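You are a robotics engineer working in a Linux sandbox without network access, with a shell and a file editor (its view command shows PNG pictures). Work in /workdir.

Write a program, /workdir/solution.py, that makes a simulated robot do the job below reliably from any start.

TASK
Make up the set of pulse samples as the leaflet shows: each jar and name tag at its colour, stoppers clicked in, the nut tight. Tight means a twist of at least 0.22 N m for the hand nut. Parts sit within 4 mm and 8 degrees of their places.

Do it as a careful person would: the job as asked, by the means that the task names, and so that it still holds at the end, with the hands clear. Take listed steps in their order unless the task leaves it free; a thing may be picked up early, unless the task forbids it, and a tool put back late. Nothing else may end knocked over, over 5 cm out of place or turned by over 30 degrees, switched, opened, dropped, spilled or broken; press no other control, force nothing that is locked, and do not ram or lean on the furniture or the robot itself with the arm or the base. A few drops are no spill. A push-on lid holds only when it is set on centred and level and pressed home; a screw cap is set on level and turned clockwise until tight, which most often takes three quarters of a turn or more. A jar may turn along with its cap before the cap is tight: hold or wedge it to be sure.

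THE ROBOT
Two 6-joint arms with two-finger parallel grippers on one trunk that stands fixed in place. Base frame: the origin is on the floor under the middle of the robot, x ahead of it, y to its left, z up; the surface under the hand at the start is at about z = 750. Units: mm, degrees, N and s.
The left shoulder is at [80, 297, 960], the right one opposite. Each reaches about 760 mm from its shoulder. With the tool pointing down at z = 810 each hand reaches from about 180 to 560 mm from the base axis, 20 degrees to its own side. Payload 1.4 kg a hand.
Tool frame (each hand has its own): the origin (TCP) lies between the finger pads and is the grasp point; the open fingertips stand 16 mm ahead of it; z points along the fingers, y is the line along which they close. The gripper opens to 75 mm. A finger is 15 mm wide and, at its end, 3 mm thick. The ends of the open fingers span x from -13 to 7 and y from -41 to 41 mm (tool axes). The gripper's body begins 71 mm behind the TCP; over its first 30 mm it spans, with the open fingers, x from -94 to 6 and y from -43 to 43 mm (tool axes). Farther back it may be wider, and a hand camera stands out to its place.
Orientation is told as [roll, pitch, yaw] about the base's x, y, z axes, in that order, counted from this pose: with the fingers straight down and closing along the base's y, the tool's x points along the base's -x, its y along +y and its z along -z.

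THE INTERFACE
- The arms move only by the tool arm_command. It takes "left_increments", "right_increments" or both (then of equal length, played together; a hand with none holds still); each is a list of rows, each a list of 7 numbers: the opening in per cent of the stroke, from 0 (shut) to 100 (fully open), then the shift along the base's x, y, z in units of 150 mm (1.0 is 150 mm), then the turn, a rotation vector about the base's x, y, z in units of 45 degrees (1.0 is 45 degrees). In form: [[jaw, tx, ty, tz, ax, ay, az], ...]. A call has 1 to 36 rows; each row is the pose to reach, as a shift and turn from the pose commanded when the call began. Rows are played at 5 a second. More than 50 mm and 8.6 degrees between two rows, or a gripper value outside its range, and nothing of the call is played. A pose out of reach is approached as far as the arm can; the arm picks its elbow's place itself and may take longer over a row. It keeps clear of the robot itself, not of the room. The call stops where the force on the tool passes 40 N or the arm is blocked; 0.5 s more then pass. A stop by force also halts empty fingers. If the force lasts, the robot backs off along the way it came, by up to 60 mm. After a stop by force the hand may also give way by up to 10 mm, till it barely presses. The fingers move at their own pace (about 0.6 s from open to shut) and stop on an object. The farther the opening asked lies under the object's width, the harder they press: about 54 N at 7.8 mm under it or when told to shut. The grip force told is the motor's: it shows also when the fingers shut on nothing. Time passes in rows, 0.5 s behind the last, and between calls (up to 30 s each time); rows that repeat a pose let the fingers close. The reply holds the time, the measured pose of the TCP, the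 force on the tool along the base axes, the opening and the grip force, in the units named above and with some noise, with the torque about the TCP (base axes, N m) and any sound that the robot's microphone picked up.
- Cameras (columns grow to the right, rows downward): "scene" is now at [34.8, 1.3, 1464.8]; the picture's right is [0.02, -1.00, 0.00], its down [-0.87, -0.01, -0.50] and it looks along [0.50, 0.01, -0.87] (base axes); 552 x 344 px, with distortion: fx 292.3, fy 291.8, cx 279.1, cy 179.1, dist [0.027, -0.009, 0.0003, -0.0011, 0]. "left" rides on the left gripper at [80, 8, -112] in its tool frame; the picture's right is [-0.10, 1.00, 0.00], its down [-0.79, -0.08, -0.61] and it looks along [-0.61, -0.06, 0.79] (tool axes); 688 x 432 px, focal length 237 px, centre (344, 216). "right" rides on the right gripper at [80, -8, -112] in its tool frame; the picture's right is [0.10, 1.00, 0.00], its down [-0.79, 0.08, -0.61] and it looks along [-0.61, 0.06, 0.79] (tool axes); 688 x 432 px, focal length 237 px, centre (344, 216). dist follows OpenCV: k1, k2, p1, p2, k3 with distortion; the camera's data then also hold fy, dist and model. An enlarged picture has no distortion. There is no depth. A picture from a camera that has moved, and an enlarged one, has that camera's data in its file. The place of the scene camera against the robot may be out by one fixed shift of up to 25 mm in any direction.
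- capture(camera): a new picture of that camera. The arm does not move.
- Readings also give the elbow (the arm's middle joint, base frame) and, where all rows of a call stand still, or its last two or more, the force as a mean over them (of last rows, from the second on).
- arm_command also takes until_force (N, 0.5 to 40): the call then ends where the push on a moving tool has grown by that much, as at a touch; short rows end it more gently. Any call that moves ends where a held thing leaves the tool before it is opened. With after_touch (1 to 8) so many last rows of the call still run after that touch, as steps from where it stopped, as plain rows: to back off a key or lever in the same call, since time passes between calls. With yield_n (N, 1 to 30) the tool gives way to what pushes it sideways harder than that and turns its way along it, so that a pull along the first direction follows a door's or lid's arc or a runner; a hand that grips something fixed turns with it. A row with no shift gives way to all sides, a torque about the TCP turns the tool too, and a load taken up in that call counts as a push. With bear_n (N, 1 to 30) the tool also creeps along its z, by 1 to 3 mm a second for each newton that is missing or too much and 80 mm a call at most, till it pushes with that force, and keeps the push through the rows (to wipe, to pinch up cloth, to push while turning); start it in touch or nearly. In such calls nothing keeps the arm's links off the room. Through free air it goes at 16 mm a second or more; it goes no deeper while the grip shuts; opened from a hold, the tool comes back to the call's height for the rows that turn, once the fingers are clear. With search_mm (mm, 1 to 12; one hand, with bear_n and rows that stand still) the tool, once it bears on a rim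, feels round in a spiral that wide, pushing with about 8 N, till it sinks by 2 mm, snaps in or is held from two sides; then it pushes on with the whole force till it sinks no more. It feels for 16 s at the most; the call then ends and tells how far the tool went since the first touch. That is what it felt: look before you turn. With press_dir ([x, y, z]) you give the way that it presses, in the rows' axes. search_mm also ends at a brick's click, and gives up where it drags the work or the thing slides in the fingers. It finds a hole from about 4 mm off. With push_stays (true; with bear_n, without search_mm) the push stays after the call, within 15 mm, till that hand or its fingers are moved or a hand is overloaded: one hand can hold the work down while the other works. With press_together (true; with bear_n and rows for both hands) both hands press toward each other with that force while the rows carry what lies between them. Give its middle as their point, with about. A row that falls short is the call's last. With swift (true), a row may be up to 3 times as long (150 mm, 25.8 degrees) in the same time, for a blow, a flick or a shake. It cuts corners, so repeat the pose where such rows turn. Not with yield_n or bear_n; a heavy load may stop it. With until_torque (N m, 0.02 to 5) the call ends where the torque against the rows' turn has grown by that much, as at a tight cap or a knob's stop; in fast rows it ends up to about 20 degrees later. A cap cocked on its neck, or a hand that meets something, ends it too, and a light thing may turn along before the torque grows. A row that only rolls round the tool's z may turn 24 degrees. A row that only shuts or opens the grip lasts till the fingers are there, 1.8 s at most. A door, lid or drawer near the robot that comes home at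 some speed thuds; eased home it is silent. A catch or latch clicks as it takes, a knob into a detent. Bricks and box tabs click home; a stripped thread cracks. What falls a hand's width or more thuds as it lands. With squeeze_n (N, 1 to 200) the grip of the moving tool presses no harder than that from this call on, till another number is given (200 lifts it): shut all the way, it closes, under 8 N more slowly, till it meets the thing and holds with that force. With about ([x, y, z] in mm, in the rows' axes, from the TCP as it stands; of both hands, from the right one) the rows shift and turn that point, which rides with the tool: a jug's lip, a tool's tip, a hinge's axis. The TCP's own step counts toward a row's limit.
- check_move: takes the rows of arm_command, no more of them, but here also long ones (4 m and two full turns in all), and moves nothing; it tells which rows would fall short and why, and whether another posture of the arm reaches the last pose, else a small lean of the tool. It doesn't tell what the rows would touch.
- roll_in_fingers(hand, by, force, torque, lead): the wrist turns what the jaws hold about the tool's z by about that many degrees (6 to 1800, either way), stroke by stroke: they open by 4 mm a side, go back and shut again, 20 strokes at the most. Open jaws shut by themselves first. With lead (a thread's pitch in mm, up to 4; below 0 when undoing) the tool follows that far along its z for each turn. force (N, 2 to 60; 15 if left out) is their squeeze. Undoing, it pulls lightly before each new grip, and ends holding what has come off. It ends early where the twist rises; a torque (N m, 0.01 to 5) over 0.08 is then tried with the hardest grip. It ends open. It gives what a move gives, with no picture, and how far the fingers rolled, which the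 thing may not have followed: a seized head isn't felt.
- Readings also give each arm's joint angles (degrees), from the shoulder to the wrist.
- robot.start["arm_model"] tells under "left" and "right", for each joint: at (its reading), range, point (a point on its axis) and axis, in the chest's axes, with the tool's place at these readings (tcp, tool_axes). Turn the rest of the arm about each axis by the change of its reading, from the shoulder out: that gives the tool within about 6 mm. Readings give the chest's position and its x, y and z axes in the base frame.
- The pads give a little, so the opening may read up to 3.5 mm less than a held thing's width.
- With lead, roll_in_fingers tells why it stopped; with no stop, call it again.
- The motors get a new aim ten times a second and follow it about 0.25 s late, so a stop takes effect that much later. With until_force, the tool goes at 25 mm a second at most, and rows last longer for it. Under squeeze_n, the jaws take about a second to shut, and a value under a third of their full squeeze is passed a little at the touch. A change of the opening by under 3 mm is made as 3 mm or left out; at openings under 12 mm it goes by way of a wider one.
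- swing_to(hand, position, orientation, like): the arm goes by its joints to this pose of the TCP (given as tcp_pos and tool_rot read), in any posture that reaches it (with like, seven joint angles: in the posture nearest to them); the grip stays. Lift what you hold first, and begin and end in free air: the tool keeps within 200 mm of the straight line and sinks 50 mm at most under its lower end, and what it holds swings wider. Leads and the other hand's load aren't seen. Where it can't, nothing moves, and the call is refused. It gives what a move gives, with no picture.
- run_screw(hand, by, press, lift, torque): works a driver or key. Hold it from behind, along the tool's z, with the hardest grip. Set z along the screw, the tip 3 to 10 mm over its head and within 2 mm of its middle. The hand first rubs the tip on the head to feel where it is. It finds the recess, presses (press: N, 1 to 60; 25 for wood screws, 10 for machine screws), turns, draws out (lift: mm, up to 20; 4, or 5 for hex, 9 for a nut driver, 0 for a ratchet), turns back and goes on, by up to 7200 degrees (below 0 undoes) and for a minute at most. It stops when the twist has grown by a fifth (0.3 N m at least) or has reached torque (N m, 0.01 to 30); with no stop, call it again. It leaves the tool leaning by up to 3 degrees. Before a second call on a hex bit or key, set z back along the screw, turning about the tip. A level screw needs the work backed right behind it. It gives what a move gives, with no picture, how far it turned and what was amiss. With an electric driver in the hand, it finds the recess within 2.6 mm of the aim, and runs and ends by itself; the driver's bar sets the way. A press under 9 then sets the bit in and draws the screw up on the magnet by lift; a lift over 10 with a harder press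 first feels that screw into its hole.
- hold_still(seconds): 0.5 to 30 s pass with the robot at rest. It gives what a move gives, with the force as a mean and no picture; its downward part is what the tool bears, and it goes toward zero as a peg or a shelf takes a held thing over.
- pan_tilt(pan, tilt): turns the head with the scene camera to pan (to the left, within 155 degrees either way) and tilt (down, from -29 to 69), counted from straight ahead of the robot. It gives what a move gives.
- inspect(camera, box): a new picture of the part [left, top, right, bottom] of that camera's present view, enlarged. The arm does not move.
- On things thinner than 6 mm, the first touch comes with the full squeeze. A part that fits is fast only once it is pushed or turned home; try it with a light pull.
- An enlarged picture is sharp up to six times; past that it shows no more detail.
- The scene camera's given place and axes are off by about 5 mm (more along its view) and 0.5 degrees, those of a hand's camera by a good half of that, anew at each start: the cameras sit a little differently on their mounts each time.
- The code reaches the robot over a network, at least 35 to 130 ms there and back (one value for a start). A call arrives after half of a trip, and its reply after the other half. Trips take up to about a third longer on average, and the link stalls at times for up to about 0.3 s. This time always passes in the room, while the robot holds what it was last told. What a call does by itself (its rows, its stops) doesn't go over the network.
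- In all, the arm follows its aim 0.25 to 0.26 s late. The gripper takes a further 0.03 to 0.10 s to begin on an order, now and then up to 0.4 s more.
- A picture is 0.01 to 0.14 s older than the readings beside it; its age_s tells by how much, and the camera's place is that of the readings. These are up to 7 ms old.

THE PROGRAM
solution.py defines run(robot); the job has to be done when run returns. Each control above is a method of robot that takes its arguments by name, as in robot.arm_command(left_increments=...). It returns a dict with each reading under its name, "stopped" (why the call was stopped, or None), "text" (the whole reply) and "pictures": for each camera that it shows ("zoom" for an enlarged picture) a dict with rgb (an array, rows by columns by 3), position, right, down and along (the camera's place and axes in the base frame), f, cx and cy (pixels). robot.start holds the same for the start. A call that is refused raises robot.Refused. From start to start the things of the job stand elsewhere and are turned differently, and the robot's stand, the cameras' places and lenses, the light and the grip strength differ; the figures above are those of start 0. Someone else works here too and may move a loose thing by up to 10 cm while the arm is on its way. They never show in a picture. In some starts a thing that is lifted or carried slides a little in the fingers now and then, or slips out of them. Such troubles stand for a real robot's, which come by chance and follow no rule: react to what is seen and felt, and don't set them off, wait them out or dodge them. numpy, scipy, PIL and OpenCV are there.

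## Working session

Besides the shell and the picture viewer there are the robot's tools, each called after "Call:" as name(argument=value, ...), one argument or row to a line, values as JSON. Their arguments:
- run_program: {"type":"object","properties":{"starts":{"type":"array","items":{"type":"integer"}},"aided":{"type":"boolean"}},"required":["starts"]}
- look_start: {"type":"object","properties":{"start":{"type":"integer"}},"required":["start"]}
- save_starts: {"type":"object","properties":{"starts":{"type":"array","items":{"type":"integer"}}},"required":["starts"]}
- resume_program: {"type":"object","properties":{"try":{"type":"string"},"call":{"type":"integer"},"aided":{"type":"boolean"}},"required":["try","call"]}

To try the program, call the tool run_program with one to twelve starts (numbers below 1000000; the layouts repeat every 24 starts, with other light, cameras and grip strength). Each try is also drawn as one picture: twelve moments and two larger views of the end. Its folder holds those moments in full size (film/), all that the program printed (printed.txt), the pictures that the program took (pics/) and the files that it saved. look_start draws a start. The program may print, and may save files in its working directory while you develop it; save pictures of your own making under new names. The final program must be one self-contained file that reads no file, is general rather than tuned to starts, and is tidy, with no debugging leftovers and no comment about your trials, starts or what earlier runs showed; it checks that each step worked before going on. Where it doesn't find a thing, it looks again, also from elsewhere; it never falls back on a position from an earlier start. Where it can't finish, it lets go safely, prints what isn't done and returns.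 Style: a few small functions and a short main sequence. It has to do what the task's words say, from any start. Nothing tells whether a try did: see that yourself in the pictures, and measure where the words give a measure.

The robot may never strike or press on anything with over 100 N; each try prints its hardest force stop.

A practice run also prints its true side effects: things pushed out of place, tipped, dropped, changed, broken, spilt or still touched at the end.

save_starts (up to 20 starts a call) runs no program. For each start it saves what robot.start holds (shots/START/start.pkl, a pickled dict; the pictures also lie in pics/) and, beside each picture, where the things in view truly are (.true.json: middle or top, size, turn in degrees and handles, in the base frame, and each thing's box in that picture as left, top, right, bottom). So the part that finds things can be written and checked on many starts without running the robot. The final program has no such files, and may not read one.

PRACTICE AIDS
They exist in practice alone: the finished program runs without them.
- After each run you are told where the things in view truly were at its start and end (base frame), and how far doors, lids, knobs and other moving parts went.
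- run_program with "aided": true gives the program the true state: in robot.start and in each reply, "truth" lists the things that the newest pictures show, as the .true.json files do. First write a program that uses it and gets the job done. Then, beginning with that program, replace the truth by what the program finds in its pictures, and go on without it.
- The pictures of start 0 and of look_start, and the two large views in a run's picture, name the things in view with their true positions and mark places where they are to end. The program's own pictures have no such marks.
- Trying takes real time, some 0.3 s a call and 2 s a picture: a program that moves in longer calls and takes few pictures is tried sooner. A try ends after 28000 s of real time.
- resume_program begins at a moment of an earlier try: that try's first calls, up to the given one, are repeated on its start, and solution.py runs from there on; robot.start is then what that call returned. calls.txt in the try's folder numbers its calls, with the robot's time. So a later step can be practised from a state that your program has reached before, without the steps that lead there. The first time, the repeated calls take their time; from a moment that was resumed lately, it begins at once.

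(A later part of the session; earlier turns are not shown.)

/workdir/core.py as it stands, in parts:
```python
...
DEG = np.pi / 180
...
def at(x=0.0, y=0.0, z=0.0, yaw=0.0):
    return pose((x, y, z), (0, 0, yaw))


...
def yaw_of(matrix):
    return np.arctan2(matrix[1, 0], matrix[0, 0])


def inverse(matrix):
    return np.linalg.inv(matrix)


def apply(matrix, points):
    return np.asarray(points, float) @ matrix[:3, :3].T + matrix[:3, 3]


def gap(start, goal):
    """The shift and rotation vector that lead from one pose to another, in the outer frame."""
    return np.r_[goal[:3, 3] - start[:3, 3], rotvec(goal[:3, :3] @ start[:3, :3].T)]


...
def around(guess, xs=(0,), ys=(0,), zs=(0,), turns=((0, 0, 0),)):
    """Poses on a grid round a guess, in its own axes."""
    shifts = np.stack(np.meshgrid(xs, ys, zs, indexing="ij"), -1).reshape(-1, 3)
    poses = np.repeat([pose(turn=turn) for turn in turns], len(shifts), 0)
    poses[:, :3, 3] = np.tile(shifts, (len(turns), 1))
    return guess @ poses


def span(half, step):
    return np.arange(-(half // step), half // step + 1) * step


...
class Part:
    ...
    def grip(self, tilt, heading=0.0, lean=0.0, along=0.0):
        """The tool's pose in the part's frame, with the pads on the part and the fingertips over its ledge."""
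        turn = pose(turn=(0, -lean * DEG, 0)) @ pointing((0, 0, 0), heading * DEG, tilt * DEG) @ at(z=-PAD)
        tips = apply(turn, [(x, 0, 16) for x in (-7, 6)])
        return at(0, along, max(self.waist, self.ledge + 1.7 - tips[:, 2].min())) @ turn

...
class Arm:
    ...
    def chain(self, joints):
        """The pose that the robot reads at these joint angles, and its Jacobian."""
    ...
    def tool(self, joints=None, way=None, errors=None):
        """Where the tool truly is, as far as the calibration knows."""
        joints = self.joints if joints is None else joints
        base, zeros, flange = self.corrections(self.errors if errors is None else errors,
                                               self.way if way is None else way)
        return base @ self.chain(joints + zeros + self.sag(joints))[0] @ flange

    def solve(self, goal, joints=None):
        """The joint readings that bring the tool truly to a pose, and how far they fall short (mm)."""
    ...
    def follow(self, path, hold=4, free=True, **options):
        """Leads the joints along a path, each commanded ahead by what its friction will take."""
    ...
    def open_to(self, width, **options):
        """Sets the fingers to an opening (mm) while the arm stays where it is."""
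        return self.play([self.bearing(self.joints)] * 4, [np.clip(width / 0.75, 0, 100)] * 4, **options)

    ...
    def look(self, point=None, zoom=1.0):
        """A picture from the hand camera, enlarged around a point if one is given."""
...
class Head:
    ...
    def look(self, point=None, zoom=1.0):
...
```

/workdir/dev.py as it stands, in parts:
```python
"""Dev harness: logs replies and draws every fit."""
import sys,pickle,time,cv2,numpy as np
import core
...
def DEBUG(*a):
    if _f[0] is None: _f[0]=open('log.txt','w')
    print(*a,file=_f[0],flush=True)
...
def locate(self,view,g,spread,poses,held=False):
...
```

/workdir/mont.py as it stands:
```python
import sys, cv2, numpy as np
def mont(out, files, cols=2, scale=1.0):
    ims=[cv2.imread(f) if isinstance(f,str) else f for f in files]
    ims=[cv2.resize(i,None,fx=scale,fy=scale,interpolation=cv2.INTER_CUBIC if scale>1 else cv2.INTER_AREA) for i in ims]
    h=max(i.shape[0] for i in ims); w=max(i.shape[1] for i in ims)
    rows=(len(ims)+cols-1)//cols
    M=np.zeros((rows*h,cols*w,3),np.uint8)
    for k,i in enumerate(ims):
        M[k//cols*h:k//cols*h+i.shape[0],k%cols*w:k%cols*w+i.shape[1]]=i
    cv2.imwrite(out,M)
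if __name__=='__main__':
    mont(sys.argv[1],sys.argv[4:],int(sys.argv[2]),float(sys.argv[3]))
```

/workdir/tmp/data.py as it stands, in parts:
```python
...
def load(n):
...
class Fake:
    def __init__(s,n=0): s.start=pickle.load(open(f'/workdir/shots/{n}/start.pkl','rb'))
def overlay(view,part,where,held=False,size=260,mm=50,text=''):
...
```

```bash
cd /workdir && cat src/e_bench.py && cat solution.py && cat tmp/sol_018.py
```

```text
# ---------------------------------------------------------------- the bench

class Bench:
    """The robot and all that it knows about the things before it."""

    def __init__(self, robot):
        self.robot, self.head = robot, Head(robot)
        self.arms = [Arm(robot, "left"), Arm(robot, "right")]
        self.jars = [Jar(f"{c} jar", c, at(0, y, POCKET_FLOOR)) for c, y in POCKET_Y.items()]
        self.stoppers = [Stopper(f"stopper of the {jar.name}", "white", raised(jar.home, 53)) for jar in self.jars]
        self.tags = [Tag(f"{c} name tag", c, at(SLOT_X, y, SLOT_FLOOR)) for c, y in POCKET_Y.items()]
        self.bar, self.nut = Bar("keeper bar", "brown", at(z=54)), Nut("hand nut", "black", at(z=64))
        self.parts = [*self.jars, *self.stoppers, *self.tags, self.bar, self.nut]
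        self.tray, self.fixtures = None, []

    def solids(self, *without):
        """All obstacles but the table and these parts."""
        result = [solid(self.tray @ at(x=-13), 48, 222, 0, 0), solid(self.tray, 0, 0, 8, 54),
                  solid(self.tray, 0, 0, 4, 82), solid(at(), 182, 435, 0, 875),
                  *(solid(at(*arm.points[0]), 0, 0, 60, 200) for arm in self.arms), *self.fixtures]
        for part in self.parts:
            if part.pose is not None and part not in without:
                result += part.solids(part.pose)
        return np.array(result)

    def free(self, margin):
        """Which cells of the table's grid have this much room round them."""
        grid = table_grid(0, 4.0)
        return self.table & (distances(self.solids(), grid.reshape(-1, 3)).min(1).reshape(grid.shape[:2]) > margin)

    def survey(self):
        """Clears the scene camera's view and finds the tray and the parts."""
        for arm in self.arms:
            arm.park()
        seen = self.head.find_tray(self.tray)
        if seen is None:
            raise Trouble("the tray is not to be seen")
        self.tray = self.head.align(seen) if self.tray is None else seen
        wide = self.head.look()
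        self.read(wide, [self.head.look(np.array([x, y, TABLE]), 2.6) for x in (320, 600) for y in (430, 0, -430)])

    def read(self, wide, views):
        """Finds the parts that are not yet in place: where they were last seen, or else anywhere on the table."""
        first = not self.fixtures
        if first:
            self.table, self.fixtures = table_top(wide), leaflet(wide, self.tray)
        lost = []
        for part in self.parts:
            if part.done:
                part.pose = self.tray @ part.home
            elif part.pose is not None:
                part.pose, score = part.find(clearest(views, part.pose[:3, 3]), part.pose, 6)
                if score < part.clear:
                    part.pose = None
            if part.pose is None:
                lost.append(part)
        for part in sorted(lost, key=lambda p: (p.rank, p.colour in ("black", "white"), p.colour)):
            if part is self.bar:
                guesses = [lengthwise(patch, TABLE + part.foot) for patch in patches(wide, wide.face("brown") > 0.4, 772)]
                found = [part.find(clearest(views, guess[:3, 3]), guess, 14) for guess in guesses]
                where, score = max([(None, 0.0), *found], key=lambda entry: entry[1])
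            else:
                where, score = hunt(views, part, self.free(part.room))
            if score > part.clear:
                part.pose = where
                self.fixtures += part.stand(where)


import sys,os; sys.path.insert(0,'/workdir')
from dev import *
def sweep(arm, grip, where):
    middle = arm.heading(where[:3, 3])
    return [middle + turn * DEG for turn in range(90, -91, -10) if strain(arm, at(*where[:3, 3], middle + turn * DEG) @ grip) < 9]
def wind(arm, grip, centre, first, last, step, lead=0, **options):
    path, joints = [], arm.joints
    for heading in np.linspace(first, last, int(abs(last - first) / (step * DEG)) + 2)[1:]:
        joints = arm.solve(at(*centre[:2], centre[2] + lead * (heading - first) / (2 * np.pi), heading) @ grip, joints)[0]
        path.append(joints)
    return arm.follow(path, **options)
def state(arm,grip,axis,txt,rep=None):
    w=arm.tool()@inverse(grip); lag=gap(arm.chain(arm.joints)[0],arm.chain(arm.aim)[0])
    DEBUG('RES',txt,gap(axis,w)[:3],'yaw %.1f'%(yaw_of(w)/DEG),'tilt',w[:2,2]/DEG,'lag',lag[3:]/DEG,'w',arm.width,
          *( [rep[arm.name+'_force'],rep[arm.name+'_wrist_torque'],rep['stopped'],rep.get('heard')] if rep else []))
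@guarded
def run(robot):
    n=int(os.getcwd().split('start')[-1])
    b=Bench(robot); b.survey(); L,R=b.arms
    calibrate(L,b.tray)
    if plan(b,b.bar)[0] is R or b.tray[1,3]<0: calibrate(R,b.tray)
    carry(b,b.bar)
    p=b.nut
    for k in range(2):
        arm,grip,start,goal=plan(b,p)
        if on_tray(goal): break
        carry(b,p)
    DEBUG('nut',arm.name,'tilt',round(np.degrees(np.arccos(-grip[2,2]))))
    pick(b,arm,p,grip,start)
    hs=sweep(arm,grip,raised(goal,18)); goal=at(*goal[:3,3],hs[0])
    aim=put(b,arm,goal)
    mouth=raised(aim,18)
    arm.trim(mouth,0.6); g=inverse(arm.held); state(arm,g,aim,'hover')
    arm.sink(arm.over(mouth)+6); state(arm,g,aim,'sunk')
    if n%2: arm.rock(arm.aim,arm.WRIST,3,20); state(arm,g,aim,'rocked')
    arm.look(aim[:3,3],3)
    z=mouth[2,3]
    rep=wind(arm,g,[*aim[:2,3],z-4],hs[0],hs[-1],7,1.25,free=False,until_torque=0.3); state(arm,g,aim,'first',rep)
    arm.part=None; arm.held=np.eye(4); grip=p.grip(15)
    for k in range(6):
        arm.open_to(47)
        seen,share=p.locate(arm.look(apply(aim,(0,0,z-aim[2,3]+7)),2.8),at(*aim[:2,3],z),(0.3,0.3,5,2,2,0.01),around(at(*aim[:2,3],z),zs=span(6,1)))
        z=seen[2,3]; DEBUG('RES seen',gap(aim,seen)[:3],share)
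        if share<0.4: break
        now=yaw_of(arm.tool()@inverse(grip))
        wind(arm,grip,[*aim[:2,3],z+1],now,hs[0],8); state(arm,grip,aim,'back')
        rep=arm.open_to(0,squeeze_n=12); state(arm,grip,aim,'shut',rep)
        rep=wind(arm,grip,[*aim[:2,3],z+1],hs[0],hs[-1],8,1.25,free=False,until_torque=0.25); state(arm,grip,aim,'turn',rep)
        if rep['stopped']: break
    arm.open_to(47); arm.look(aim[:3,3],3)
    a=arm.robot; arm.robot=None
    for x in b.arms: x.robot=None; x.sightings=[]
    b.robot=None; b.head.robot=None
    pickle.dump((b,aim,z,hs,arm.name),open('state.pkl','wb'))
import sys; sys.path.insert(0,'/workdir')
from dev import *
def move_part(b,p):
    for k in range(3):
        arm,grip,start,goal=plan(b,p)
        DEBUG(p.name,arm.name,'tilt',round(np.degrees(np.arccos(-grip[2,2]))),start[:3,3],'->',goal[:3,3],'t',LOG[-1][3].get('time'))
        held=pick(b,arm,p,grip,start); put(b,arm,p,held,goal)
        if np.linalg.norm(gap(goal,b.tray@p.home)[:3])<1: p.done=True; break
@guarded
def run(robot):
    b=Bench(robot); b.survey()
    for a in b.arms: calibrate(a,b.tray)
    L,R=b.arms
    far=lambda a,w: np.hypot(*(w[:2,3]-a.points[0,:2]))
    ps=sorted([p.pose for p in b.stoppers],key=lambda w:far(R,w))
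    for p,w in zip(b.stoppers[::-1],ps): p.pose=w
    for p in sorted(b.jars,key=lambda p:far(L,p.pose))+b.stoppers[::-1]+b.tags:
        try: move_part(b,p)
        except Trouble as e:
            print(p.name,e); DEBUG('TROUBLE',e)
            for a in b.arms:
                if not a.parked: a.load=0; a.open_to(60); a.park()
    for a in b.arms: a.park()
    b.head.look(b.tray[:3,3],2.6)
```

```bash
cd /workdir && cat src/d_scene.py && grep -n "^def \|^class \|^[A-Z_]* = " src/b_vision.py
```

```text
# ---------------------------------------------------------------- the scene camera

def table_grid(height, step):
    """Points of a level grid over the whole work area."""
    xs, ys = np.arange(190, 830, step), np.arange(-720, 760, step)
    return np.stack(np.broadcast_arrays(xs[:, None], ys[None], float(height)), -1)


def patches(view, mask, height):
    """The patches of a mask, laid onto a level plane; each is a list of points, the largest comes first."""
    grid = table_grid(height, 2.0)
    laid = (view.sample(view.pixels(grid), mask.astype(np.float32)) > 0.5) & view.shows(grid)
    laid = cv2.morphologyEx(laid.astype(np.uint8), cv2.MORPH_CLOSE, np.ones((3, 3)))
    rims = sorted(cv2.findContours(laid, cv2.RETR_EXTERNAL, cv2.CHAIN_APPROX_NONE)[0], key=cv2.contourArea)
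    return [grid[cv2.drawContours(0 * laid, [rim], 0, 1, -1) > 0][:, :2] for rim in rims[:-4:-1] if len(rim) > 60]


def lengthwise(patch, height):
    """The pose in the middle of a long patch, with y along it."""
    across = np.linalg.eigh(np.cov(patch.T))[1][:, 0]
    return at(*patch.mean(0), height, np.arctan2(across[1] * np.sign(across[0]), abs(across[0])))


def distances(solids, points):
    """The distance of each point (rows) from each obstacle (columns); below zero inside it."""
    x, y, yaw, half_x, half_y, radius, top = np.transpose(solids)
    dx, dy = points[:, :1] - x, points[:, 1:2] - y
    beside = np.hypot(np.maximum(np.abs(dx * np.cos(yaw) + dy * np.sin(yaw)) - half_x, 0),
                      np.maximum(np.abs(dy * np.cos(yaw) - dx * np.sin(yaw)) - half_y, 0)) - radius
    return np.maximum(beside, points[:, 2:] - top)


def clearest(views, point):
    """The view that has this point nearest to its middle."""
    return min(views, key=lambda view: np.abs(2 * view.pixels(point) / view.image.shape[1::-1] - 1).max())


def hunt(views, part, free):
    """The best place for a part on the free cells of the table's grid, and its score."""
    grid = table_grid(TABLE + part.foot + 0.7 * part.height, 4.0)
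    share = np.max([view.sample(view.pixels(grid), view.face(part.colour)) * view.shows(grid) for view in views], 0)
    share = cv2.GaussianBlur(share * free, (0, 0), 2.0)
    found = [(None, 0.0)]
    for point in grid[(share > 0.2) & (share == cv2.dilate(share, np.ones((9, 9))))]:
        where, score = part.find(clearest(views, point), at(*point[:2], TABLE + part.foot), 28)
        cell = np.clip(np.round((where[:2, 3] - grid[0, 0, :2]) / 4).astype(int), 0, np.array(free.shape) - 1)
        found.append((where, score * free[tuple(cell)]))
    return max(found, key=lambda entry: entry[1])


def table_top(view):
    """Which cells of the table's grid lie on the mat."""
    grid = table_grid(TABLE, 4.0)
    mat = np.linalg.norm(tint(view.image) - tint(shade("mat")), axis=-1) < 0.06
    hull = cv2.convexHull(((patches(view, mat, TABLE)[0] - grid[0, 0, :2])[:, ::-1] / 4).astype(np.int32))
    return cv2.erode(cv2.fillConvexPoly(np.zeros(grid.shape[:2], np.uint8), hull, 1), np.ones((5, 5))) > 0


def leaflet(view, tray):
    """The leaflet as an obstacle: a wall over the front edge of the white patch behind the tray."""
    paper = (view.face("white") > 0.3) & (view.image.mean(-1) > shade("mat").mean() + 0.15)
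    for patch in patches(view, paper, TABLE):
        if len(patch) > 2000 and abs(patch[:, 1].mean() - tray[1, 3]) < 350 and patch[:, 0].mean() > tray[0, 3]:
            hull = cv2.convexHull(patch.astype(np.float32))[:, 0]
            edges = np.stack([hull, np.roll(hull, 1, 0)], 1)
            front = max(edges, key=lambda e: abs(e[0, 1] - e[1, 1]) * (e[:, 0].mean() < patch[:, 0].mean()))
            wall = lengthwise(np.linspace(*front, 3), TABLE)
            places = apply(inverse(wall), np.c_[patch, 0 * patch[:, 0]])
            sides = np.percentile(places[places[:, 0] < 25, 1], [0, 100])
            return [solid(wall @ at(100, sides.mean()), 100, np.ptp(sides) / 2, 0, 330)]
    return []


class Head:
    """The scene camera, with the error of its given pose as far as the tray reveals it."""

    def __init__(self, robot):
        self.robot = robot
        self.shift, self.twist, self.balance = np.eye(4), np.eye(4), 0.0
        self.camera = camera_pose(robot.start["pictures"]["scene"])

    def look(self, point=None, zoom=1.0):
        if point is None:
            picture = self.robot.capture(camera="scene")["pictures"]["scene"]
            self.balance = balance_of(picture)
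        else:
            picture = enlarge(self.robot, "scene", apply(inverse(self.camera), point), zoom)
        self.camera = self.shift @ camera_pose(picture) @ self.twist
        return View(picture, self.camera, self.balance)

    def find_tray(self, last):
        """The tray's pose, from the long wood-coloured patch and then from its rings and slots."""
        view = self.look()
        wood = patches(view, tint(view.image) @ np.float32([1, 0, -1]) > 0.45, TRAY_TOP)
        guesses = [lengthwise(patch, TRAY_TOP) @ at(16, -8) for patch in wood]
        for guess in guesses if last is None else [last, *guesses]:
            view = self.look(guess[:3, 3], 2.6)
            if last is None:
                guess, spread = swivel(view, TRAY, guess, 3), (30, 30, 20, 0.4, 0.4, 5)
            else:
                guess, spread = shuffle(view, TRAY, guess), (10, 10, 0.1, 0.01, 0.01, 3)
            seen, share, _ = fit(view, TRAY, guess, spread, (6, 4, 3, 2, 2))
            if share > (0.45 if last is None else 0.25):
                return seen
        return None

    def align(self, seen):
        """Takes the tray as level and at its true height, which corrects the camera; returns its pose."""
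        tray = at(*seen[:2, 3], TRAY_TOP, yaw_of(seen))
        given = inverse(self.shift) @ self.camera @ inverse(self.twist)
        self.camera = tray @ inverse(seen) @ self.camera
        self.shift = pose(self.camera[:3, 3] - given[:3, 3])
        self.twist = inverse(self.shift @ given) @ self.camera
        return tray


3:def shade(name):
7:def tint(colours):
11:def log_colour(picture):
15:def balance_of(picture):
22:def camera_pose(picture):
26:def project(lens, points):
37:def enlarge(robot, camera, middle, zoom):
47:def finger_back(z):
52:def finger_thickness(z):
56:class View:
111:def arc(centre, radius, count, first=0.0, last=360.0, outward=1):
118:def line(first, last, outward, count):
124:def between(edges, inside, outside):
130:def flanks(radius, low, high, eye):
138:def turned_outline(profile, eye, creases):
155:def block_outline(low, high, eye, corner, creases):
169:def tray_outline():
184:def finger_outline():
195:TRAY = tray_outline()
198:def drawn(view, outline, where):
208:def likeness(change, wanted):
215:def contrast(change):
219:def stepping_out(change, inner, outer):
224:def find_edges(view, pixels, normals, wanted, reach, face=None):
249:def fit(view, outline, guess, spread, reaches=(8, 5, 3, 2), face=None, start=None):
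278:def scores(view, outline, poses, face=None):
298:def best_of(view, outline, poses, face=None):
304:def around(guess, xs=(0,), ys=(0,), zs=(0,), turns=((0, 0, 0),)):
312:def span(half, step):
316:def swivel(view, outline, guess, reach):
325:def shuffle(view, outline, guess):
```

```bash
cd /workdir && sed -n 1,330p src/b_vision.py
```

```text
# ---------------------------------------------------------------- pictures

def shade(name):
    return np.log(np.array(RGB[name]) + 12.0)


def tint(colours):
    return colours @ (np.eye(3) - 1 / 3).astype(colours.dtype)


def log_colour(picture):
    return cv2.GaussianBlur(np.log(picture["rgb"].astype(np.float32) + 12), (0, 0), 0.7)


def balance_of(picture):
    """What has to be added to a picture's log colour to give the mat its proper colour."""
    offsets = shade("mat") - log_colour(picture)[::4, ::4].reshape(-1, 3)
    greenish = offsets[np.abs(offsets @ [1, -1, 0] - 0.06) < 0.13]
    return np.median(greenish, 0) if len(greenish) > 100 else np.zeros(3)


def camera_pose(picture):
    return frame([picture["right"], picture["down"], picture["along"]], picture["position"])


def project(lens, points):
    """Pixels of points given in the camera's frame."""
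    x, y = np.moveaxis(points[..., :2] / np.maximum(points[..., 2:], 1.0), -1, 0)
    if "dist" in lens:
        k1, k2, p1, p2, k3 = lens["dist"]
        r = np.minimum(x * x + y * y, 2.5)
        g = 1 + k1 * r + k2 * r ** 2 + k3 * r ** 3
        x, y = x * g + 2 * p1 * x * y + p2 * (r + 2 * x * x), y * g + p1 * (r + 2 * y * y) + 2 * p2 * x * y
    return np.stack([x * lens["f"] + lens["cx"], y * lens.get("fy", lens["f"]) + lens["cy"]], -1) - 0.5


def enlarge(robot, camera, middle, zoom):
    """An enlarged picture around a point given in the camera's frame."""
    lens = robot.start["pictures"][camera]
    size = np.array(lens["rgb"].shape[1::-1])
    half = size / zoom / 2
    centre = np.clip(project(lens, middle), half, size - half)
    box = [int(round(v)) for v in np.r_[centre - half, centre + half]]
    return robot.inspect(camera=camera, box=box)["pictures"]["zoom"]


def finger_back(z):
    """How far the wedge of a finger reaches along the tool's x."""
    return np.interp(z, [-48, -35, -14, 16], [-94, -68, -38, -7])


def finger_thickness(z):
    return np.interp(z, [-48, -12, 16], [22, 7, 2.5])


class View:
    """A picture in log colour with its camera's pose; for a hand camera also the tool's pose and opening."""

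    def __init__(self, picture, camera, balance=0.0, tool=None, opening=0.0):
        self.lens, self.camera, self.tool, self.opening = picture, camera, tool, opening
        self.image = (log_colour(picture) + balance).astype(np.float32)
        self.eye, self.inward, self.faces = camera[:3, 3], inverse(camera), {}

    def face(self, colour):
        """A map of how far each pixel has this colour, in light or in shade."""
        if colour not in self.faces:
            seen, wanted = tint(self.image), tint(shade(colour)).astype(np.float32)
            light = self.image.mean(-1) - shade("mat").mean()
            if colour == "black":
                member = np.exp(-((seen - wanted) ** 2).sum(-1) / 0.03) * np.clip((-0.2 - light) / 0.25, 0, 1)
            elif colour == "white":
                member = np.interp(np.linalg.norm(seen - wanted, axis=-1), [0.05, 0.12], [1, 0])
                member = np.maximum(member * np.clip((0.4 + light) / 0.25, 0, 1), member ** 0.3 * (light > 0.4))
            else:
                along = seen @ wanted / (wanted @ wanted)
                across = ((seen - along[..., None] * wanted) ** 2).sum(-1) / (wanted @ wanted + 0.1)
                member = np.exp(-across / 0.06) * np.interp(along, [0.5, 0.7, 1.8, 2.2], [0, 1, 1, 0])
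            self.faces[colour] = member.astype(np.float32)
        return self.faces[colour]

    def pixels(self, points):
        return project(self.lens, apply(self.inward, points))

    def scale(self, point):
        """Pixels to the millimetre at a point."""
        return self.lens["f"] / max(apply(self.inward, point)[2], 30.0)

    def sample(self, pixels, image=None):
        image = self.image if image is None else image
        grid = pixels.astype(np.float32)
        return cv2.remap(image, grid[..., 0], grid[..., 1], cv2.INTER_LINEAR, borderMode=cv2.BORDER_REPLICATE)

    def shows(self, points):
        """Which points are inside the picture and not behind the gripper."""
        pixels = self.pixels(points)
        seen = (pixels > 3).all(-1) & (pixels < np.array(self.image.shape[1::-1]) - 4).all(-1)
        seen &= apply(self.inward, points)[..., 2] > 20
        if self.tool is not None:
            eye, ends = apply(inverse(self.tool), self.eye), apply(inverse(self.tool), points)
            for level in (-90, -75, -62, -50, -40, -30, -22, -15, -8, -2, 4, 9, 13, 17):
                share = (level - eye[2]) / np.maximum(ends[..., 2] - eye[2], 1e-3)
                x, y, _ = np.moveaxis(eye + share[..., None] * (ends - eye), -1, 0)
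                side = np.abs(y) - self.opening / 2
                solid = (side > 1.5) & (side < finger_thickness(level) + 3) if level > -60 else side < 25
                seen &= ~(solid & (share < 1) & (x < 8) & (x > finger_back(level) - 2))
        return seen


# ---------------------------------------------------------------- outlines and their fit

def arc(centre, radius, count, first=0.0, last=360.0, outward=1):
    """Edge points, each with its tangent and the way out of the face that it bounds."""
    angle = np.radians(first + (last - first) * (np.arange(count) + 0.5) / count)
    ray = np.c_[np.cos(angle), np.sin(angle), 0 * angle]
    return np.stack([np.array(centre) + radius * ray, np.cross([0, 0, 1], ray), outward * ray], 1)


def line(first, last, outward, count):
    first, along = np.array(first, float), np.subtract(last, first)
    return np.array([(first + along * (k + 0.5) / count, along / np.linalg.norm(along), outward)
                     for k in range(count)])


def between(edges, inside, outside):
    """Edges with the change of colour that is to be met across them."""
    change = np.broadcast_to(shade(outside) - shade(inside), (len(edges), 1, 3))
    return np.concatenate([edges, change], 1)


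def flanks(radius, low, high, eye):
    """The two upright edges of a cylinder as an eye sees it."""
    toward, spread = np.arctan2(eye[1], eye[0]), np.arccos(min(radius / np.hypot(*eye[:2]), 1))
    rays = [np.array([np.cos(angle), np.sin(angle), 0]) for angle in (toward - spread, toward + spread)]
    return np.concatenate([line(radius * ray + [0, 0, low], radius * ray + [0, 0, high], ray, int(high - low) // 2 + 1)
                           for ray in rays])


def turned_outline(profile, eye, creases):
    """The silhouette, or all edges in sight, of a turned body with this profile of (radius, height) pairs."""
    corners = np.array([(0, 0), *profile, (0, profile[-1][1])], float)
    steps = np.diff(corners, axis=0)
    normals = steps[:, ::-1] * [1, -1] / np.linalg.norm(steps, axis=1)[:, None]
    parts = [flanks(r, low + 0.5, high - 0.5, eye) for (r, low), (s, high) in zip(profile, profile[1:]) if r == s]
    for (radius, height), (outward, upward) in zip(profile, normals[:-1] + normals[1:]):
        parts.append(arc((0, 0, height), radius, int(3 * radius), outward=outward))
        parts[-1][:, 2, 2] = upward
    edges = np.concatenate(parts)
    beside = edges[:, 0] + 0.25 * edges[:, 2]
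    rays = (beside - eye) / np.linalg.norm(beside - eye, axis=1)[:, None]
    spots = beside + np.arange(-35, 0.1 if creases else 35, 0.5)[:, None, None] * rays
    inside = np.hypot(spots[..., 0], spots[..., 1]) < np.interp(spots[..., 2], *corners[1:-1].T[::-1], 0, 0)
    return edges[~inside.any(0)]


def block_outline(low, high, eye, corner, creases):
    """The silhouette, or all edges in sight, of a block between two corners; the edges' ends are left out."""
    bounds, parts = np.array([low, high], float), []
    facing = [eye < bounds[0], eye > bounds[1]]
    for axis, (a, b) in enumerate(((1, 2), (0, 2), (0, 1))):
        length = high[axis] - low[axis] - 2 * corner
        for i, j in np.ndindex(2, 2):
            if 0 < int(facing[i][a]) + int(facing[j][b]) < 2 + creases and length > 0:
                ends, outward = bounds + [[corner], [-corner]], np.zeros(3)
                ends[:, a], ends[:, b], outward[[a, b]] = bounds[i, a], bounds[j, b], (2 * i - 1, 2 * j - 1)
                parts.append(line(*ends, outward, int(2.5 * length ** 0.6)))
    return np.concatenate(parts)


def tray_outline():
    parts = [between(line((34.4, -212, 0), (34.4, 212, 0), (1, 0, 0), 50), "wood", "mat"),
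             between(line((-60.9, -212, -0.9), (-60.9, 212, -0.9), (-1, 0, 0), 60), "wood", "flank")]
    for colour, y in POCKET_Y.items():
        parts += [between(arc((0, y, 0), 30.85, 48), colour, "wood"),
                  between(arc((0, y, 0.1), 25.15, 24), "wood", colour)]
        for s in (1, -1):
            x, end = SLOT_X + 3.2 * s, y + 22.85 * s
            parts += [between(line((x, y - 20, -0.7), (x, y + 20, -0.7), (s, 0, 0), 10), "slot", "wood"),
                      between(line((-48, end, -0.7), (-44, end, -0.7), (0, s, 0), 3), "slot", "wood")]
    parts += [between(line((-52, 221.8 * s, -0.5), (26, 221.8 * s, -0.5), (0, s, 0), 16), "wood", "mat")
              for s in (1, -1)]
    return np.concatenate(parts)


def finger_outline():
    """The outline of the fully opened fingers, in the tool's frame."""
    parts = []
    for s in (1, -1):
        parts += [line((5.5, 40.9 * s, 14), (5.5, 45.1 * s, -9.5), (0, s, 0), 14),
                  line((5.5, 46.1 * s, -13.1), (5.3, 57.2 * s, -39.3), (0, s, 0), 14),
                  line((5.5, 39.3 * s, 15.9), (5.5, 40.2 * s, 15.9), (0, 0, 1), 4),
                  line((-8.7, 38.1 * s, 14.6), (-37, 39.6 * s, -13.4), (0, -s, 0), 14)]
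    return between(np.concatenate(parts), "finger", "mat")


TRAY = tray_outline()


def drawn(view, outline, where):
    """Pixels, outward normals in the picture and visibility of an outline at a pose."""
    points = apply(where, outline[:, 0])
    pixels = view.pixels(points)
    along, out = (view.pixels(points + 0.1 * outline[:, k] @ where[:3, :3].T) - pixels for k in (1, 2))
    normals = np.c_[along[:, 1], -along[:, 0]]
    normals *= np.sign((normals * out).sum(1, keepdims=True)) / (np.linalg.norm(normals, axis=1)[:, None] + 1e-12)
    return pixels, normals, view.shows(points)


def likeness(change, wanted):
    """How much of the wanted change of colour a change holds, less what it holds besides."""
    size = np.linalg.norm(wanted, axis=-1)
    along = (change * wanted).sum(-1) / size
    return (along - np.sqrt(np.maximum((change ** 2).sum(-1) - along ** 2, 0))) / size


def contrast(change):
    return np.sqrt((change ** 2).sum(-1) + 5 * (tint(change) ** 2).sum(-1))


def stepping_out(change, inner, outer):
    """How well a change of colour fits the edge of a face, given how far either side has the face's colour."""
    return np.tanh(contrast(change) / 0.45) * inner * (1 - 0.5 * outer)


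def find_edges(view, pixels, normals, wanted, reach, face=None):
    """Where the edge lies along each normal, and whether it is a clear one.

    An edge is a step out of a face, given a map of its colour; else the wanted change of colour; else any step.
    """
    steps = np.arange(-2 * int(reach + 3), 2 * int(reach + 3) + 1) / 2
    spots = pixels[:, None] + steps[:, None] * normals[:, None]
    profile = view.sample(spots)
    change = profile[:, 6:] - profile[:, :-6]
    if face is not None:
        member = view.sample(spots, face)
        score = stepping_out(change, member[:, :-6], member[:, 6:])
    elif wanted.size:
        score = np.minimum(likeness(change, wanted), 1.2)
    else:
        score = contrast(change)
        score = np.tanh(score / 0.16 - 0.3) * (score == cv2.dilate(score, np.ones((1, 7))))
    best = np.argmax(score * (1 - 0.3 * (steps[3:-3] / reach) ** 2), 1)
    rows = np.arange(len(best))
    slope = (np.diff(np.exp(profile), axis=1) * change[rows, best][:, None]).sum(2)
    middles = steps[:-1] + 0.25
    weight = np.maximum(slope, 0) ** 2 * (np.abs(middles - steps[best + 3][:, None]) < 2.1)
    return (weight * middles).sum(1) / (weight.sum(1) + 1e-9), score[rows, best] > 0.2


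def fit(view, outline, guess, spread, reaches=(8, 5, 3, 2), face=None, start=None):
    """The pose at which an outline lies on the picture's edges, and the share and number of points that do.

    spread tells how far each of the guess's six freedoms may be off (mm, degrees), in the thing's own axes.
    """
    stiffness = (0.5 / (np.array(spread, float) * [1, 1, 1, DEG, DEG, DEG])) ** 2
    where, good, seen = guess if start is None else start, np.zeros(0), np.zeros(0)
    for reach in reaches:
        pixels, normals, seen = drawn(view, outline, where)
        if seen.sum() < 10:
            return guess, 0.0, 0
        offset, clear = find_edges(view, pixels[seen], normals[seen], outline[seen, 3:], reach, face)
        targets = (pixels[seen] + offset[:, None] * normals[seen])[clear]
        normals, points = normals[seen][clear], outline[seen, 0][clear]
        for _ in range(4):
            now = view.pixels(apply(where, points))
            error = ((targets - now) * normals).sum(1)
            pull = np.transpose([((view.pixels(apply(where, points + 0.1 * axis)) - now) * normals).sum(1) * 10
                                 for axis in np.eye(3)])
            rows = np.c_[pull, np.cross(points, pull)]
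            weight = 1 / (1 + (error / (0.25 * reach)) ** 2) ** 2
            drift = inverse(guess) @ where
            step = np.linalg.solve(rows.T @ (rows * weight[:, None]) + np.diag(stiffness),
                                   rows.T @ (error * weight) - stiffness * np.r_[drift[:3, 3], rotvec(drift)])
            where = where @ pose(step[:3], step[3:])
        good = np.abs(error) < 0.45 * reach
    return where, good.sum() / seen.sum(), int(good.sum())


def scores(view, outline, poses, face=None):
    """How well an outline lies on the picture's edges at each of these poses."""
    middle = poses[len(poses) // 2]
    _, normals, seen = drawn(view, outline, middle)
    if seen.sum() < 10:
        return np.zeros(len(poses))
    keep = np.flatnonzero(seen)[::seen.sum() // (240 if outline.shape[1] > 3 else 80) + 1]
    pixels = view.pixels(outline[keep, 0] @ poses[:, :3, :3].transpose(0, 2, 1) + poses[:, None, :3, 3])
    offset = normals[keep] * max(1.7, 1.3 * view.scale(middle[:3, 3]))
    inner, outer = pixels - offset, pixels + offset
    change = view.sample(outer) - view.sample(inner)
    if face is not None:
        return stepping_out(change, view.sample(inner, face), view.sample(outer, face)).mean(1)
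    if outline.shape[1] > 3:
        return np.clip(likeness(change, outline[keep, 3]), 0, 0.6).mean(1)
    along = offset[:, ::-1] * [1, -1]
    grain = contrast(view.sample(pixels + along) - view.sample(pixels - along))
    return np.tanh((contrast(change) - grain) / 0.25).mean(1)


def best_of(view, outline, poses, face=None):
    """The one of these poses at which an outline lies best on the picture's edges, and its score."""
    score = scores(view, outline, poses, face)
    return poses[score.argmax()], score.max()


def around(guess, xs=(0,), ys=(0,), zs=(0,), turns=((0, 0, 0),)):
    """Poses on a grid round a guess, in its own axes."""
    shifts = np.stack(np.meshgrid(xs, ys, zs, indexing="ij"), -1).reshape(-1, 3)
    poses = np.repeat([pose(turn=turn) for turn in turns], len(shifts), 0)
    poses[:, :3, 3] = np.tile(shifts, (len(turns), 1))
    return guess @ poses


def span(half, step):
    return np.arange(-(half // step), half // step + 1) * step


def swivel(view, outline, guess, reach):
    """The guess, turned about the camera by up to reach degrees to where the outline matches best."""
    grid, found = span(reach, 160 / view.lens["f"]) * DEG, []
    for roll in span(reach, 1.5) * DEG:
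        turns = np.array([pose(turn=(a, b, roll)) for a in grid for b in grid])
        found.append(best_of(view, outline, view.camera @ turns @ view.inward @ guess))
    return max(found, key=lambda entry: entry[1])[0]


def shuffle(view, outline, guess):
    """The guess, moved over the table to where the outline matches best."""
    turns = [(0, 0, turn * DEG) for turn in span(3, 1)]
    return best_of(view, outline, around(guess, span(20, 2), span(20, 2), turns=turns))[0]
```

```bash
cd /workdir && for d in runs/023_*; do echo == $d; grep -A100 "^nut" $d/log.txt | cut -c1-220; done; ls runs/023_start2
```

```text
== runs/023_start2
nut left tilt 15
   [51] see hand nut: 0.85 d[-1.74  1.01  1.65] r[-0.01 -0.06  0.  ]
      trim 0 [0.98 0.25] 1.4 -0.21
   [54] see hand nut: 0.80 d[-0.07 -0.15 -0.56] r[ 0.01  0.04 -0.  ]
   at grip [-0.39 -0.32  1.49]
   [58] held hand nut: 0.89 d[0.82 0.24 0.83] r[0.22 0.   0.  ]
   tray [-0.05 -1.21  0.26 -0.16  0.09 -0.04] 248
   hover error [-0.19 -3.48  2.02] [-0.21 -0.46 -0.29]
      trim 0 [ 0.08 -3.59] 6.1 -0.29
      trim 1 [-0.41 -0.89] 6.0 -0.21
      trim 2 [-1.9   0.67] 6.0 -0.02
      trim 3 [ 0.87 -0.41] 5.8 0.03
RES hover [ 0.18 -0.74 24.01] yaw 54.6 tilt [0.22 1.58] lag [-0.15 -0.32  0.03] w 34.6
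RES sunk [-0.92  0.11 13.89] yaw 54.7 tilt [1.07 1.02] lag [0.88 1.23 0.08] w 34.6
RES first [0.32 1.58 8.55] yaw -124.9 tilt [-0.02 -0.44] lag [-0.54  0.86 -0.68] w 34.6 [-10.4, 6.2, -3.7] [0.13, 0.05, 0.12] None None
   [67] see hand nut: 0.27 d[ 0.53 -0.18 -1.59] r[ 3.63 -0.84  0.01]
RES seen [ 0.53 -0.18 16.41] 0.2727272727272727
== runs/023_start3
nut left tilt 15
   [56] see hand nut: 0.79 d[-1.3   0.72  1.95] r[ 0.01 -0.04  0.  ]
      trim 0 [0.72 0.47] 2.5 -0.09
      trim 1 [-0.39  0.95] -3.4 0.16
      trim 2 [0.61 0.69] 0.9 0.05
   [61] see hand nut: 0.76 d[ 0.38 -1.27  0.48] r[-0.01 -0.01 -0.  ]
   at grip [-0.88  0.44  0.65]
   [65] held hand nut: 0.80 d[ 0.33  0.42 -0.44] r[0.44 0.   0.  ]
   tray [ 0.62 -1.39  1.42 -0.16 -0.02 -0.11] 248
   hover error [ 0.8  -3.19  4.84] [-0.56 -1.05 -0.36]
      trim 0 [ 0.83 -3.02] 3.0 -0.35
      trim 1 [-0.39 -1.09] 2.2 -0.15
      trim 2 [-0.13 -0.1 ] 2.3 -0.15
RES hover [ 0.53 -0.18 20.32] yaw 57.7 tilt [0.38 1.08] lag [-0.24 -0.46 -0.17] w 34.6
RES sunk [-0.07  0.2  16.88] yaw 57.8 tilt [0.7  0.91] lag [ 1.05  1.33 -0.06] w 34.6
RES rocked [-1.05 -0.02 10.77] yaw 57.6 tilt [1.33 0.58] lag [0.71 0.7  0.1 ] w 34.6
RES first [1.66 2.28 8.52] yaw -122.1 tilt [-0.28 -0.81] lag [-0.88  1.18 -0.66] w 34.6 [-9.1, 5.9, -3.9] [0.07, -0.1, 0.09] None None
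   [73] see hand nut: 0.35 d[ 0.43 -0.51 -5.89] r[-1.11  1.31  0.  ]
RES seen [ 0.43 -0.51 12.11] 0.34710743801652894
== runs/023_start4
nut left tilt 15
   [72] see hand nut: 0.71 d[2.48 0.69 2.26] r[-0.06 -0.04 -0.  ]
      trim 0 [ 0.35 -0.46] 0.2 0.03
   [75] see hand nut: 0.72 d[ 0.77  0.16 -1.33] r[-0.02  0.05  0.  ]
   at grip [-1.61  0.76  1.19]
   [79] held hand nut: 0.85 d[0.98 0.16 0.68] r[ 0.17 -0.01  0.  ]
   tray [ 1.01 -0.46 -0.42 -0.06 -0.   -0.03] 209
   hover error [ 1.18 -0.26 -0.64] [ 0.06 -0.31  0.16]
      trim 0 [ 1.94 -0.49] 8.9 0.15
      trim 1 [1.15 0.55] 9.8 0.06
      trim 2 [-0.11  0.7 ] 10.0 -0.10
      trim 3 [-1.03  0.3 ] 10.2 -0.10
RES hover [ 1.91 -0.88 28.23] yaw 68.8 tilt [-1.34  0.35] lag [-0.09 -0.37  0.05] w 34.6
RES sunk [ 0.07 -0.25 20.85] yaw 68.8 tilt [-0.3  -0.05] lag [ 0.86  1.8  -0.12] w 34.6
RES first [ 2.66 -3.26 20.78] yaw -111.4 tilt [-0.86  0.74] lag [ 0.39  1.85 -0.12] w 34.6 [-8.1, 0.8, 1.7] [0.02, -0.08, 0.1] None None
   [88] see hand nut: 0.35 d[-0.42  0.16 -0.74] r[ 2.14  0.59 -0.  ]
RES seen [-0.42  0.16 17.26] 0.34710743801652894
== runs/023_start5
nut left tilt 15
   [77] see hand nut: 0.70 d[-1.72  0.55  1.98] r[-0.   -0.03  0.  ]
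      trim 0 [0.78 0.75] 2.1 0.15
      trim 1 [0.85 1.07] -1.9 0.28
      trim 2 [-0.11 -0.42] -2.6 -0.07
      trim 3 [-0.09  0.13] 4.6 0.09
   [84] see hand nut: 0.44 d[ 0.29 -0.62 -0.1 ] r[ 0.02 -0.04  0.  ]
calls.txt
film
film.png
fits0.png
log.pkl
log.txt
pics
printed.txt
solution.py
state.pkl
```

```bash
cd /workdir && tail -5 runs/023_start2/calls.txt | cut -c1-200; tail -3 runs/023_start3/calls.txt | cut -c1-200; ls shots | head -40 | tr '\n' ' '; python -c "
import pickle,sys
sys.path.insert(0,'.')
L,F=pickle.load(open('runs/023_start2/log.pkl','rb'))
for n,name,k,r in L[-8:]:
    print(n,name,{a:(len(b) if isinstance(b,list) else b) for a,b in k.items()},r.get('time'))
print(L[-5][3]['text'])
"; nproc; free -g | head -2
```

```text
65 140.2 s arm_command
66 141.5 s arm_command
67 141.6 s inspect
68 143.1 s arm_command
69 143.2 s inspect
73 165.9 s inspect
74 167.3 s arm_command
75 167.3 s inspect
0 1 10 11 12 13 14 15 16 17 18 19 2 20 21 22 23 3 4 5 6 7 8 9 62 arm_command {'left_increments': 19} 130.5
63 arm_command {'left_increments': 9} 132.8
64 inspect {'camera': 'left', 'box': 4} None
65 arm_command {'left_increments': 31, 'until_torque': 0.3} 140.2
66 arm_command {'left_increments': 4} 141.5
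67 inspect {'camera': 'left', 'box': 4} None
68 arm_command {'left_increments': 4} 143.1
69 inspect {'camera': 'left', 'box': 4} None
time: 140.2
left_tcp_pos: [463.7, 34.0, 865.5]
left_tool_rot: [0.0, -16.3, -126.7]
left_force: [-10.4, 6.2, -3.7]
left_mean force: [-10.97, 6.2, -3.48]
left_wrist_torque: [0.13, 0.05, 0.12]
left_width: 34.6
left_grasp_force: 58.8
left_joint angles: [32.9, 53.8, 0.0, 51.0, 76.3, 73.8, -94.0]
left_elbow: [256.1, 174.0, 1116.1]
right_tcp_pos: [59.4, -501.3, 988.3]
right_tool_rot: [0.0, -0.1, -84.6]
right_force: [-0.3, -1.3, 0.7]
right_mean force: [-0.16, -1.13, -0.01]
right_wrist_torque: [-0.03, 0.04, 0.02]
right_width: 74.9
right_grasp_force: 0.1
right_joint angles: [-89.1, -5.9, 0.0, 108.2, 77.6, 90.0, -4.5]
right_elbow: [59.7, -293.1, 1223.0]
left joints allow a turn about the tool's z of: [20.0, -30.0]
chest position: [-0.0, -0.0, 960.0]
chest axes: [[1.0, 0.0, -0.0001], [0.0, 1.0, 0.0], [0.0001, 0.0, 1.0]]
head pan, tilt: [-6.5, 60.6]
2
               total        used        free      shared  buff/cache   available
Mem:               3           0           3           0           0           3
```

```bash
cd /workdir && cat >> dev.py <<'EOF'

def checkpoint(b, **extra):
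    """Pickles the bench at the present call."""
    r=b.robot; holders=[b,b.head,*b.arms]
    for h in holders: h.robot=None
    start=dict(r.start); start.pop('truth',None)
    start['pictures']={k:{**v,'rgb':np.broadcast_to(np.uint8(0),v['rgb'].shape[:2])[...,None][:,:,:0]} for k,v in start['pictures'].items()}
    os.makedirs('ck',exist_ok=True); pickle.dump((b,start,extra),open(f'ck/{N[0]}.pkl','wb'))
    for h in holders: h.robot=r
def restore(robot, path):
    b,start,extra=pickle.load(open(path,'rb'))
    N[0]=int(os.path.basename(path).split('.')[0]); robot.start=start
    for h in [b,b.head,*b.arms]: h.robot=robot
    return b,extra
EOF
sed -i 's/^import sys,pickle,time,cv2,numpy as np/import os,sys,pickle,time,cv2,numpy as np/' dev.py
cat > solution.py <<'EOF'
import sys,os; sys.path.insert(0,'/workdir')
from dev import *
def wind(arm, grip, centre, first, last, step, lead=0, **options):
    path, joints = [], arm.joints
    for heading in np.linspace(first, last, int(abs(last - first) / (step * DEG)) + 2)[1:]:
        joints = arm.solve(at(*centre[:2], centre[2] + lead * (heading - first) / (2 * np.pi), heading) @ grip, joints)[0]
        path.append(joints)
    return arm.follow(path, **options)
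def state(arm,grip,axis,txt,rep=None):
    w=arm.tool()@inverse(grip); lag=gap(arm.chain(arm.joints)[0],arm.chain(arm.aim)[0])
    DEBUG('RES',txt,gap(axis,w)[:3],'yaw %.1f'%(yaw_of(w)/DEG),'tilt',w[:2,2]/DEG,'lag',lag[3:]/DEG,'w',arm.width,
          *( [rep[arm.name+'_force'],rep[arm.name+'_wrist_torque'],rep['stopped'],rep.get('heard')] if rep else []))
@guarded
def run(robot):
    n=int(os.getcwd().split('start')[-1])
    b,aim,z,hs,name=pickle.load(open(f'/workdir/runs/023_start{n}/state.pkl','rb'))
    robot.start=pickle.load(open(f'/workdir/shots/{n}/start.pkl','rb'))
    for h in [b,b.head,*b.arms]: h.robot=robot
    arm=b.arms[name=='right']; p=b.nut; grip=p.grip(15); z=aim[2,3]+8
    for k in range(18):
        seen,share=p.locate(arm.look(apply(aim,(0,0,z-aim[2,3]+7)),2.8),at(*aim[:2,3],z),(0.5,0.5,5,1,1,0.01),around(at(*aim[:2,3],z),zs=span(5,1)))
        DEBUG('RES seen',gap(aim,seen)[:3],share)
        if share>0.5: z=seen[2,3]
        now=yaw_of(arm.tool()@inverse(grip))
        wind(arm,grip,[*aim[:2,3],z+1],now,hs[0],8); state(arm,grip,aim,'back')
        rep=arm.open_to(0,squeeze_n=20); state(arm,grip,aim,'shut',rep)
        rep=wind(arm,grip,[*aim[:2,3],z+1],hs[0],hs[-1],8,1.25,free=False,until_torque=0.25); state(arm,grip,aim,'turn',rep)
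        if rep['stopped']: DEBUG(rep['text'])
        arm.open_to(47)
        if rep['stopped'] and z-aim[2,3]<2: break
    arm.look(aim[:3,3],3)
    checkpoint(b,aim=aim,z=z,hs=hs,name=name)
EOF
```

```text
(no output)
```

Call:
resume_program(
  try="023_start2",
  call=69,
)

```text
start 2: the program ran to its end; ended at 343 s after 61 calls; force stops 0; side effects: none; picture: runs/024_start2/film.png
truly, at the start (base frame, mm): black sample jar middle [486.0, 386.0, 781.0], turned -95.0 degrees; black name tag middle [545.0, 86.0, 772.0], turned -90.0 degrees; red sample jar middle [344.0, 157.0, 781.0], turned -127.0 degrees; red name tag middle [559.0, -167.0, 772.0], turned -84.0 degrees; green sample jar middle [408.0, 316.0, 781.0], turned -152.0 degrees; green name tag middle [545.0, 152.0, 772.0], turned -90.0 degrees; yellow sample jar middle [415.0, 392.0, 781.0], turned 156.0 degrees; yellow name tag middle [545.0, 218.0, 772.0], turned -90.0 degrees; white sample jar middle [312.0, 387.0, 781.0], turned 34.0 degrees; white name tag middle [546.0, -35.0, 772.0], turned -84.0 degrees; orange sample jar middle [514.0, 455.0, 781.0], turned -160.0 degrees; orange name tag middle [552.0, -101.0, 772.0], turned -84.0 degrees; keeper bar middle [629.0, 19.0, 769.0], turned -88.0 degrees; small stopper middle [360.0, -326.0, 765.0], turned 166.0 degrees; small stopper middle [314.0, -449.0, 765.0], turned 53.0 degrees; small stopper middle [385.0, -248.0, 765.0], turned 76.0 degrees
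truly, at the end (base frame, mm): black sample jar middle [486.0, 386.0, 781.0], turned -95.0 degrees; black name tag middle [545.0, 86.0, 772.0], turned -90.0 degrees; red sample jar middle [344.0, 157.0, 781.0], turned -127.0 degrees; red name tag middle [559.0, -167.0, 772.0], turned -84.0 degrees; green sample jar middle [408.0, 316.0, 781.0], turned -152.0 degrees; green name tag middle [545.0, 152.0, 772.0], turned -90.0 degrees; yellow sample jar middle [415.0, 392.0, 781.0], turned 156.0 degrees; yellow name tag middle [545.0, 218.0, 772.0], turned -90.0 degrees; white sample jar middle [312.0, 387.0, 781.0], turned 34.0 degrees; white name tag middle [546.0, -35.0, 772.0], turned -84.0 degrees; orange sample jar middle [514.0, 455.0, 781.0], turned -160.0 degrees; orange name tag middle [552.0, -101.0, 772.0], turned -84.0 degrees; keeper bar middle [459.0, 29.0, 829.0], turned -88.0 degrees; small stopper middle [360.0, -326.0, 765.0], turned 166.0 degrees; small stopper middle [314.0, -449.0, 765.0], turned 53.0 degrees; small stopper middle [385.0, -248.0, 765.0], turned 76.0 degrees
real 270s calls 61
```

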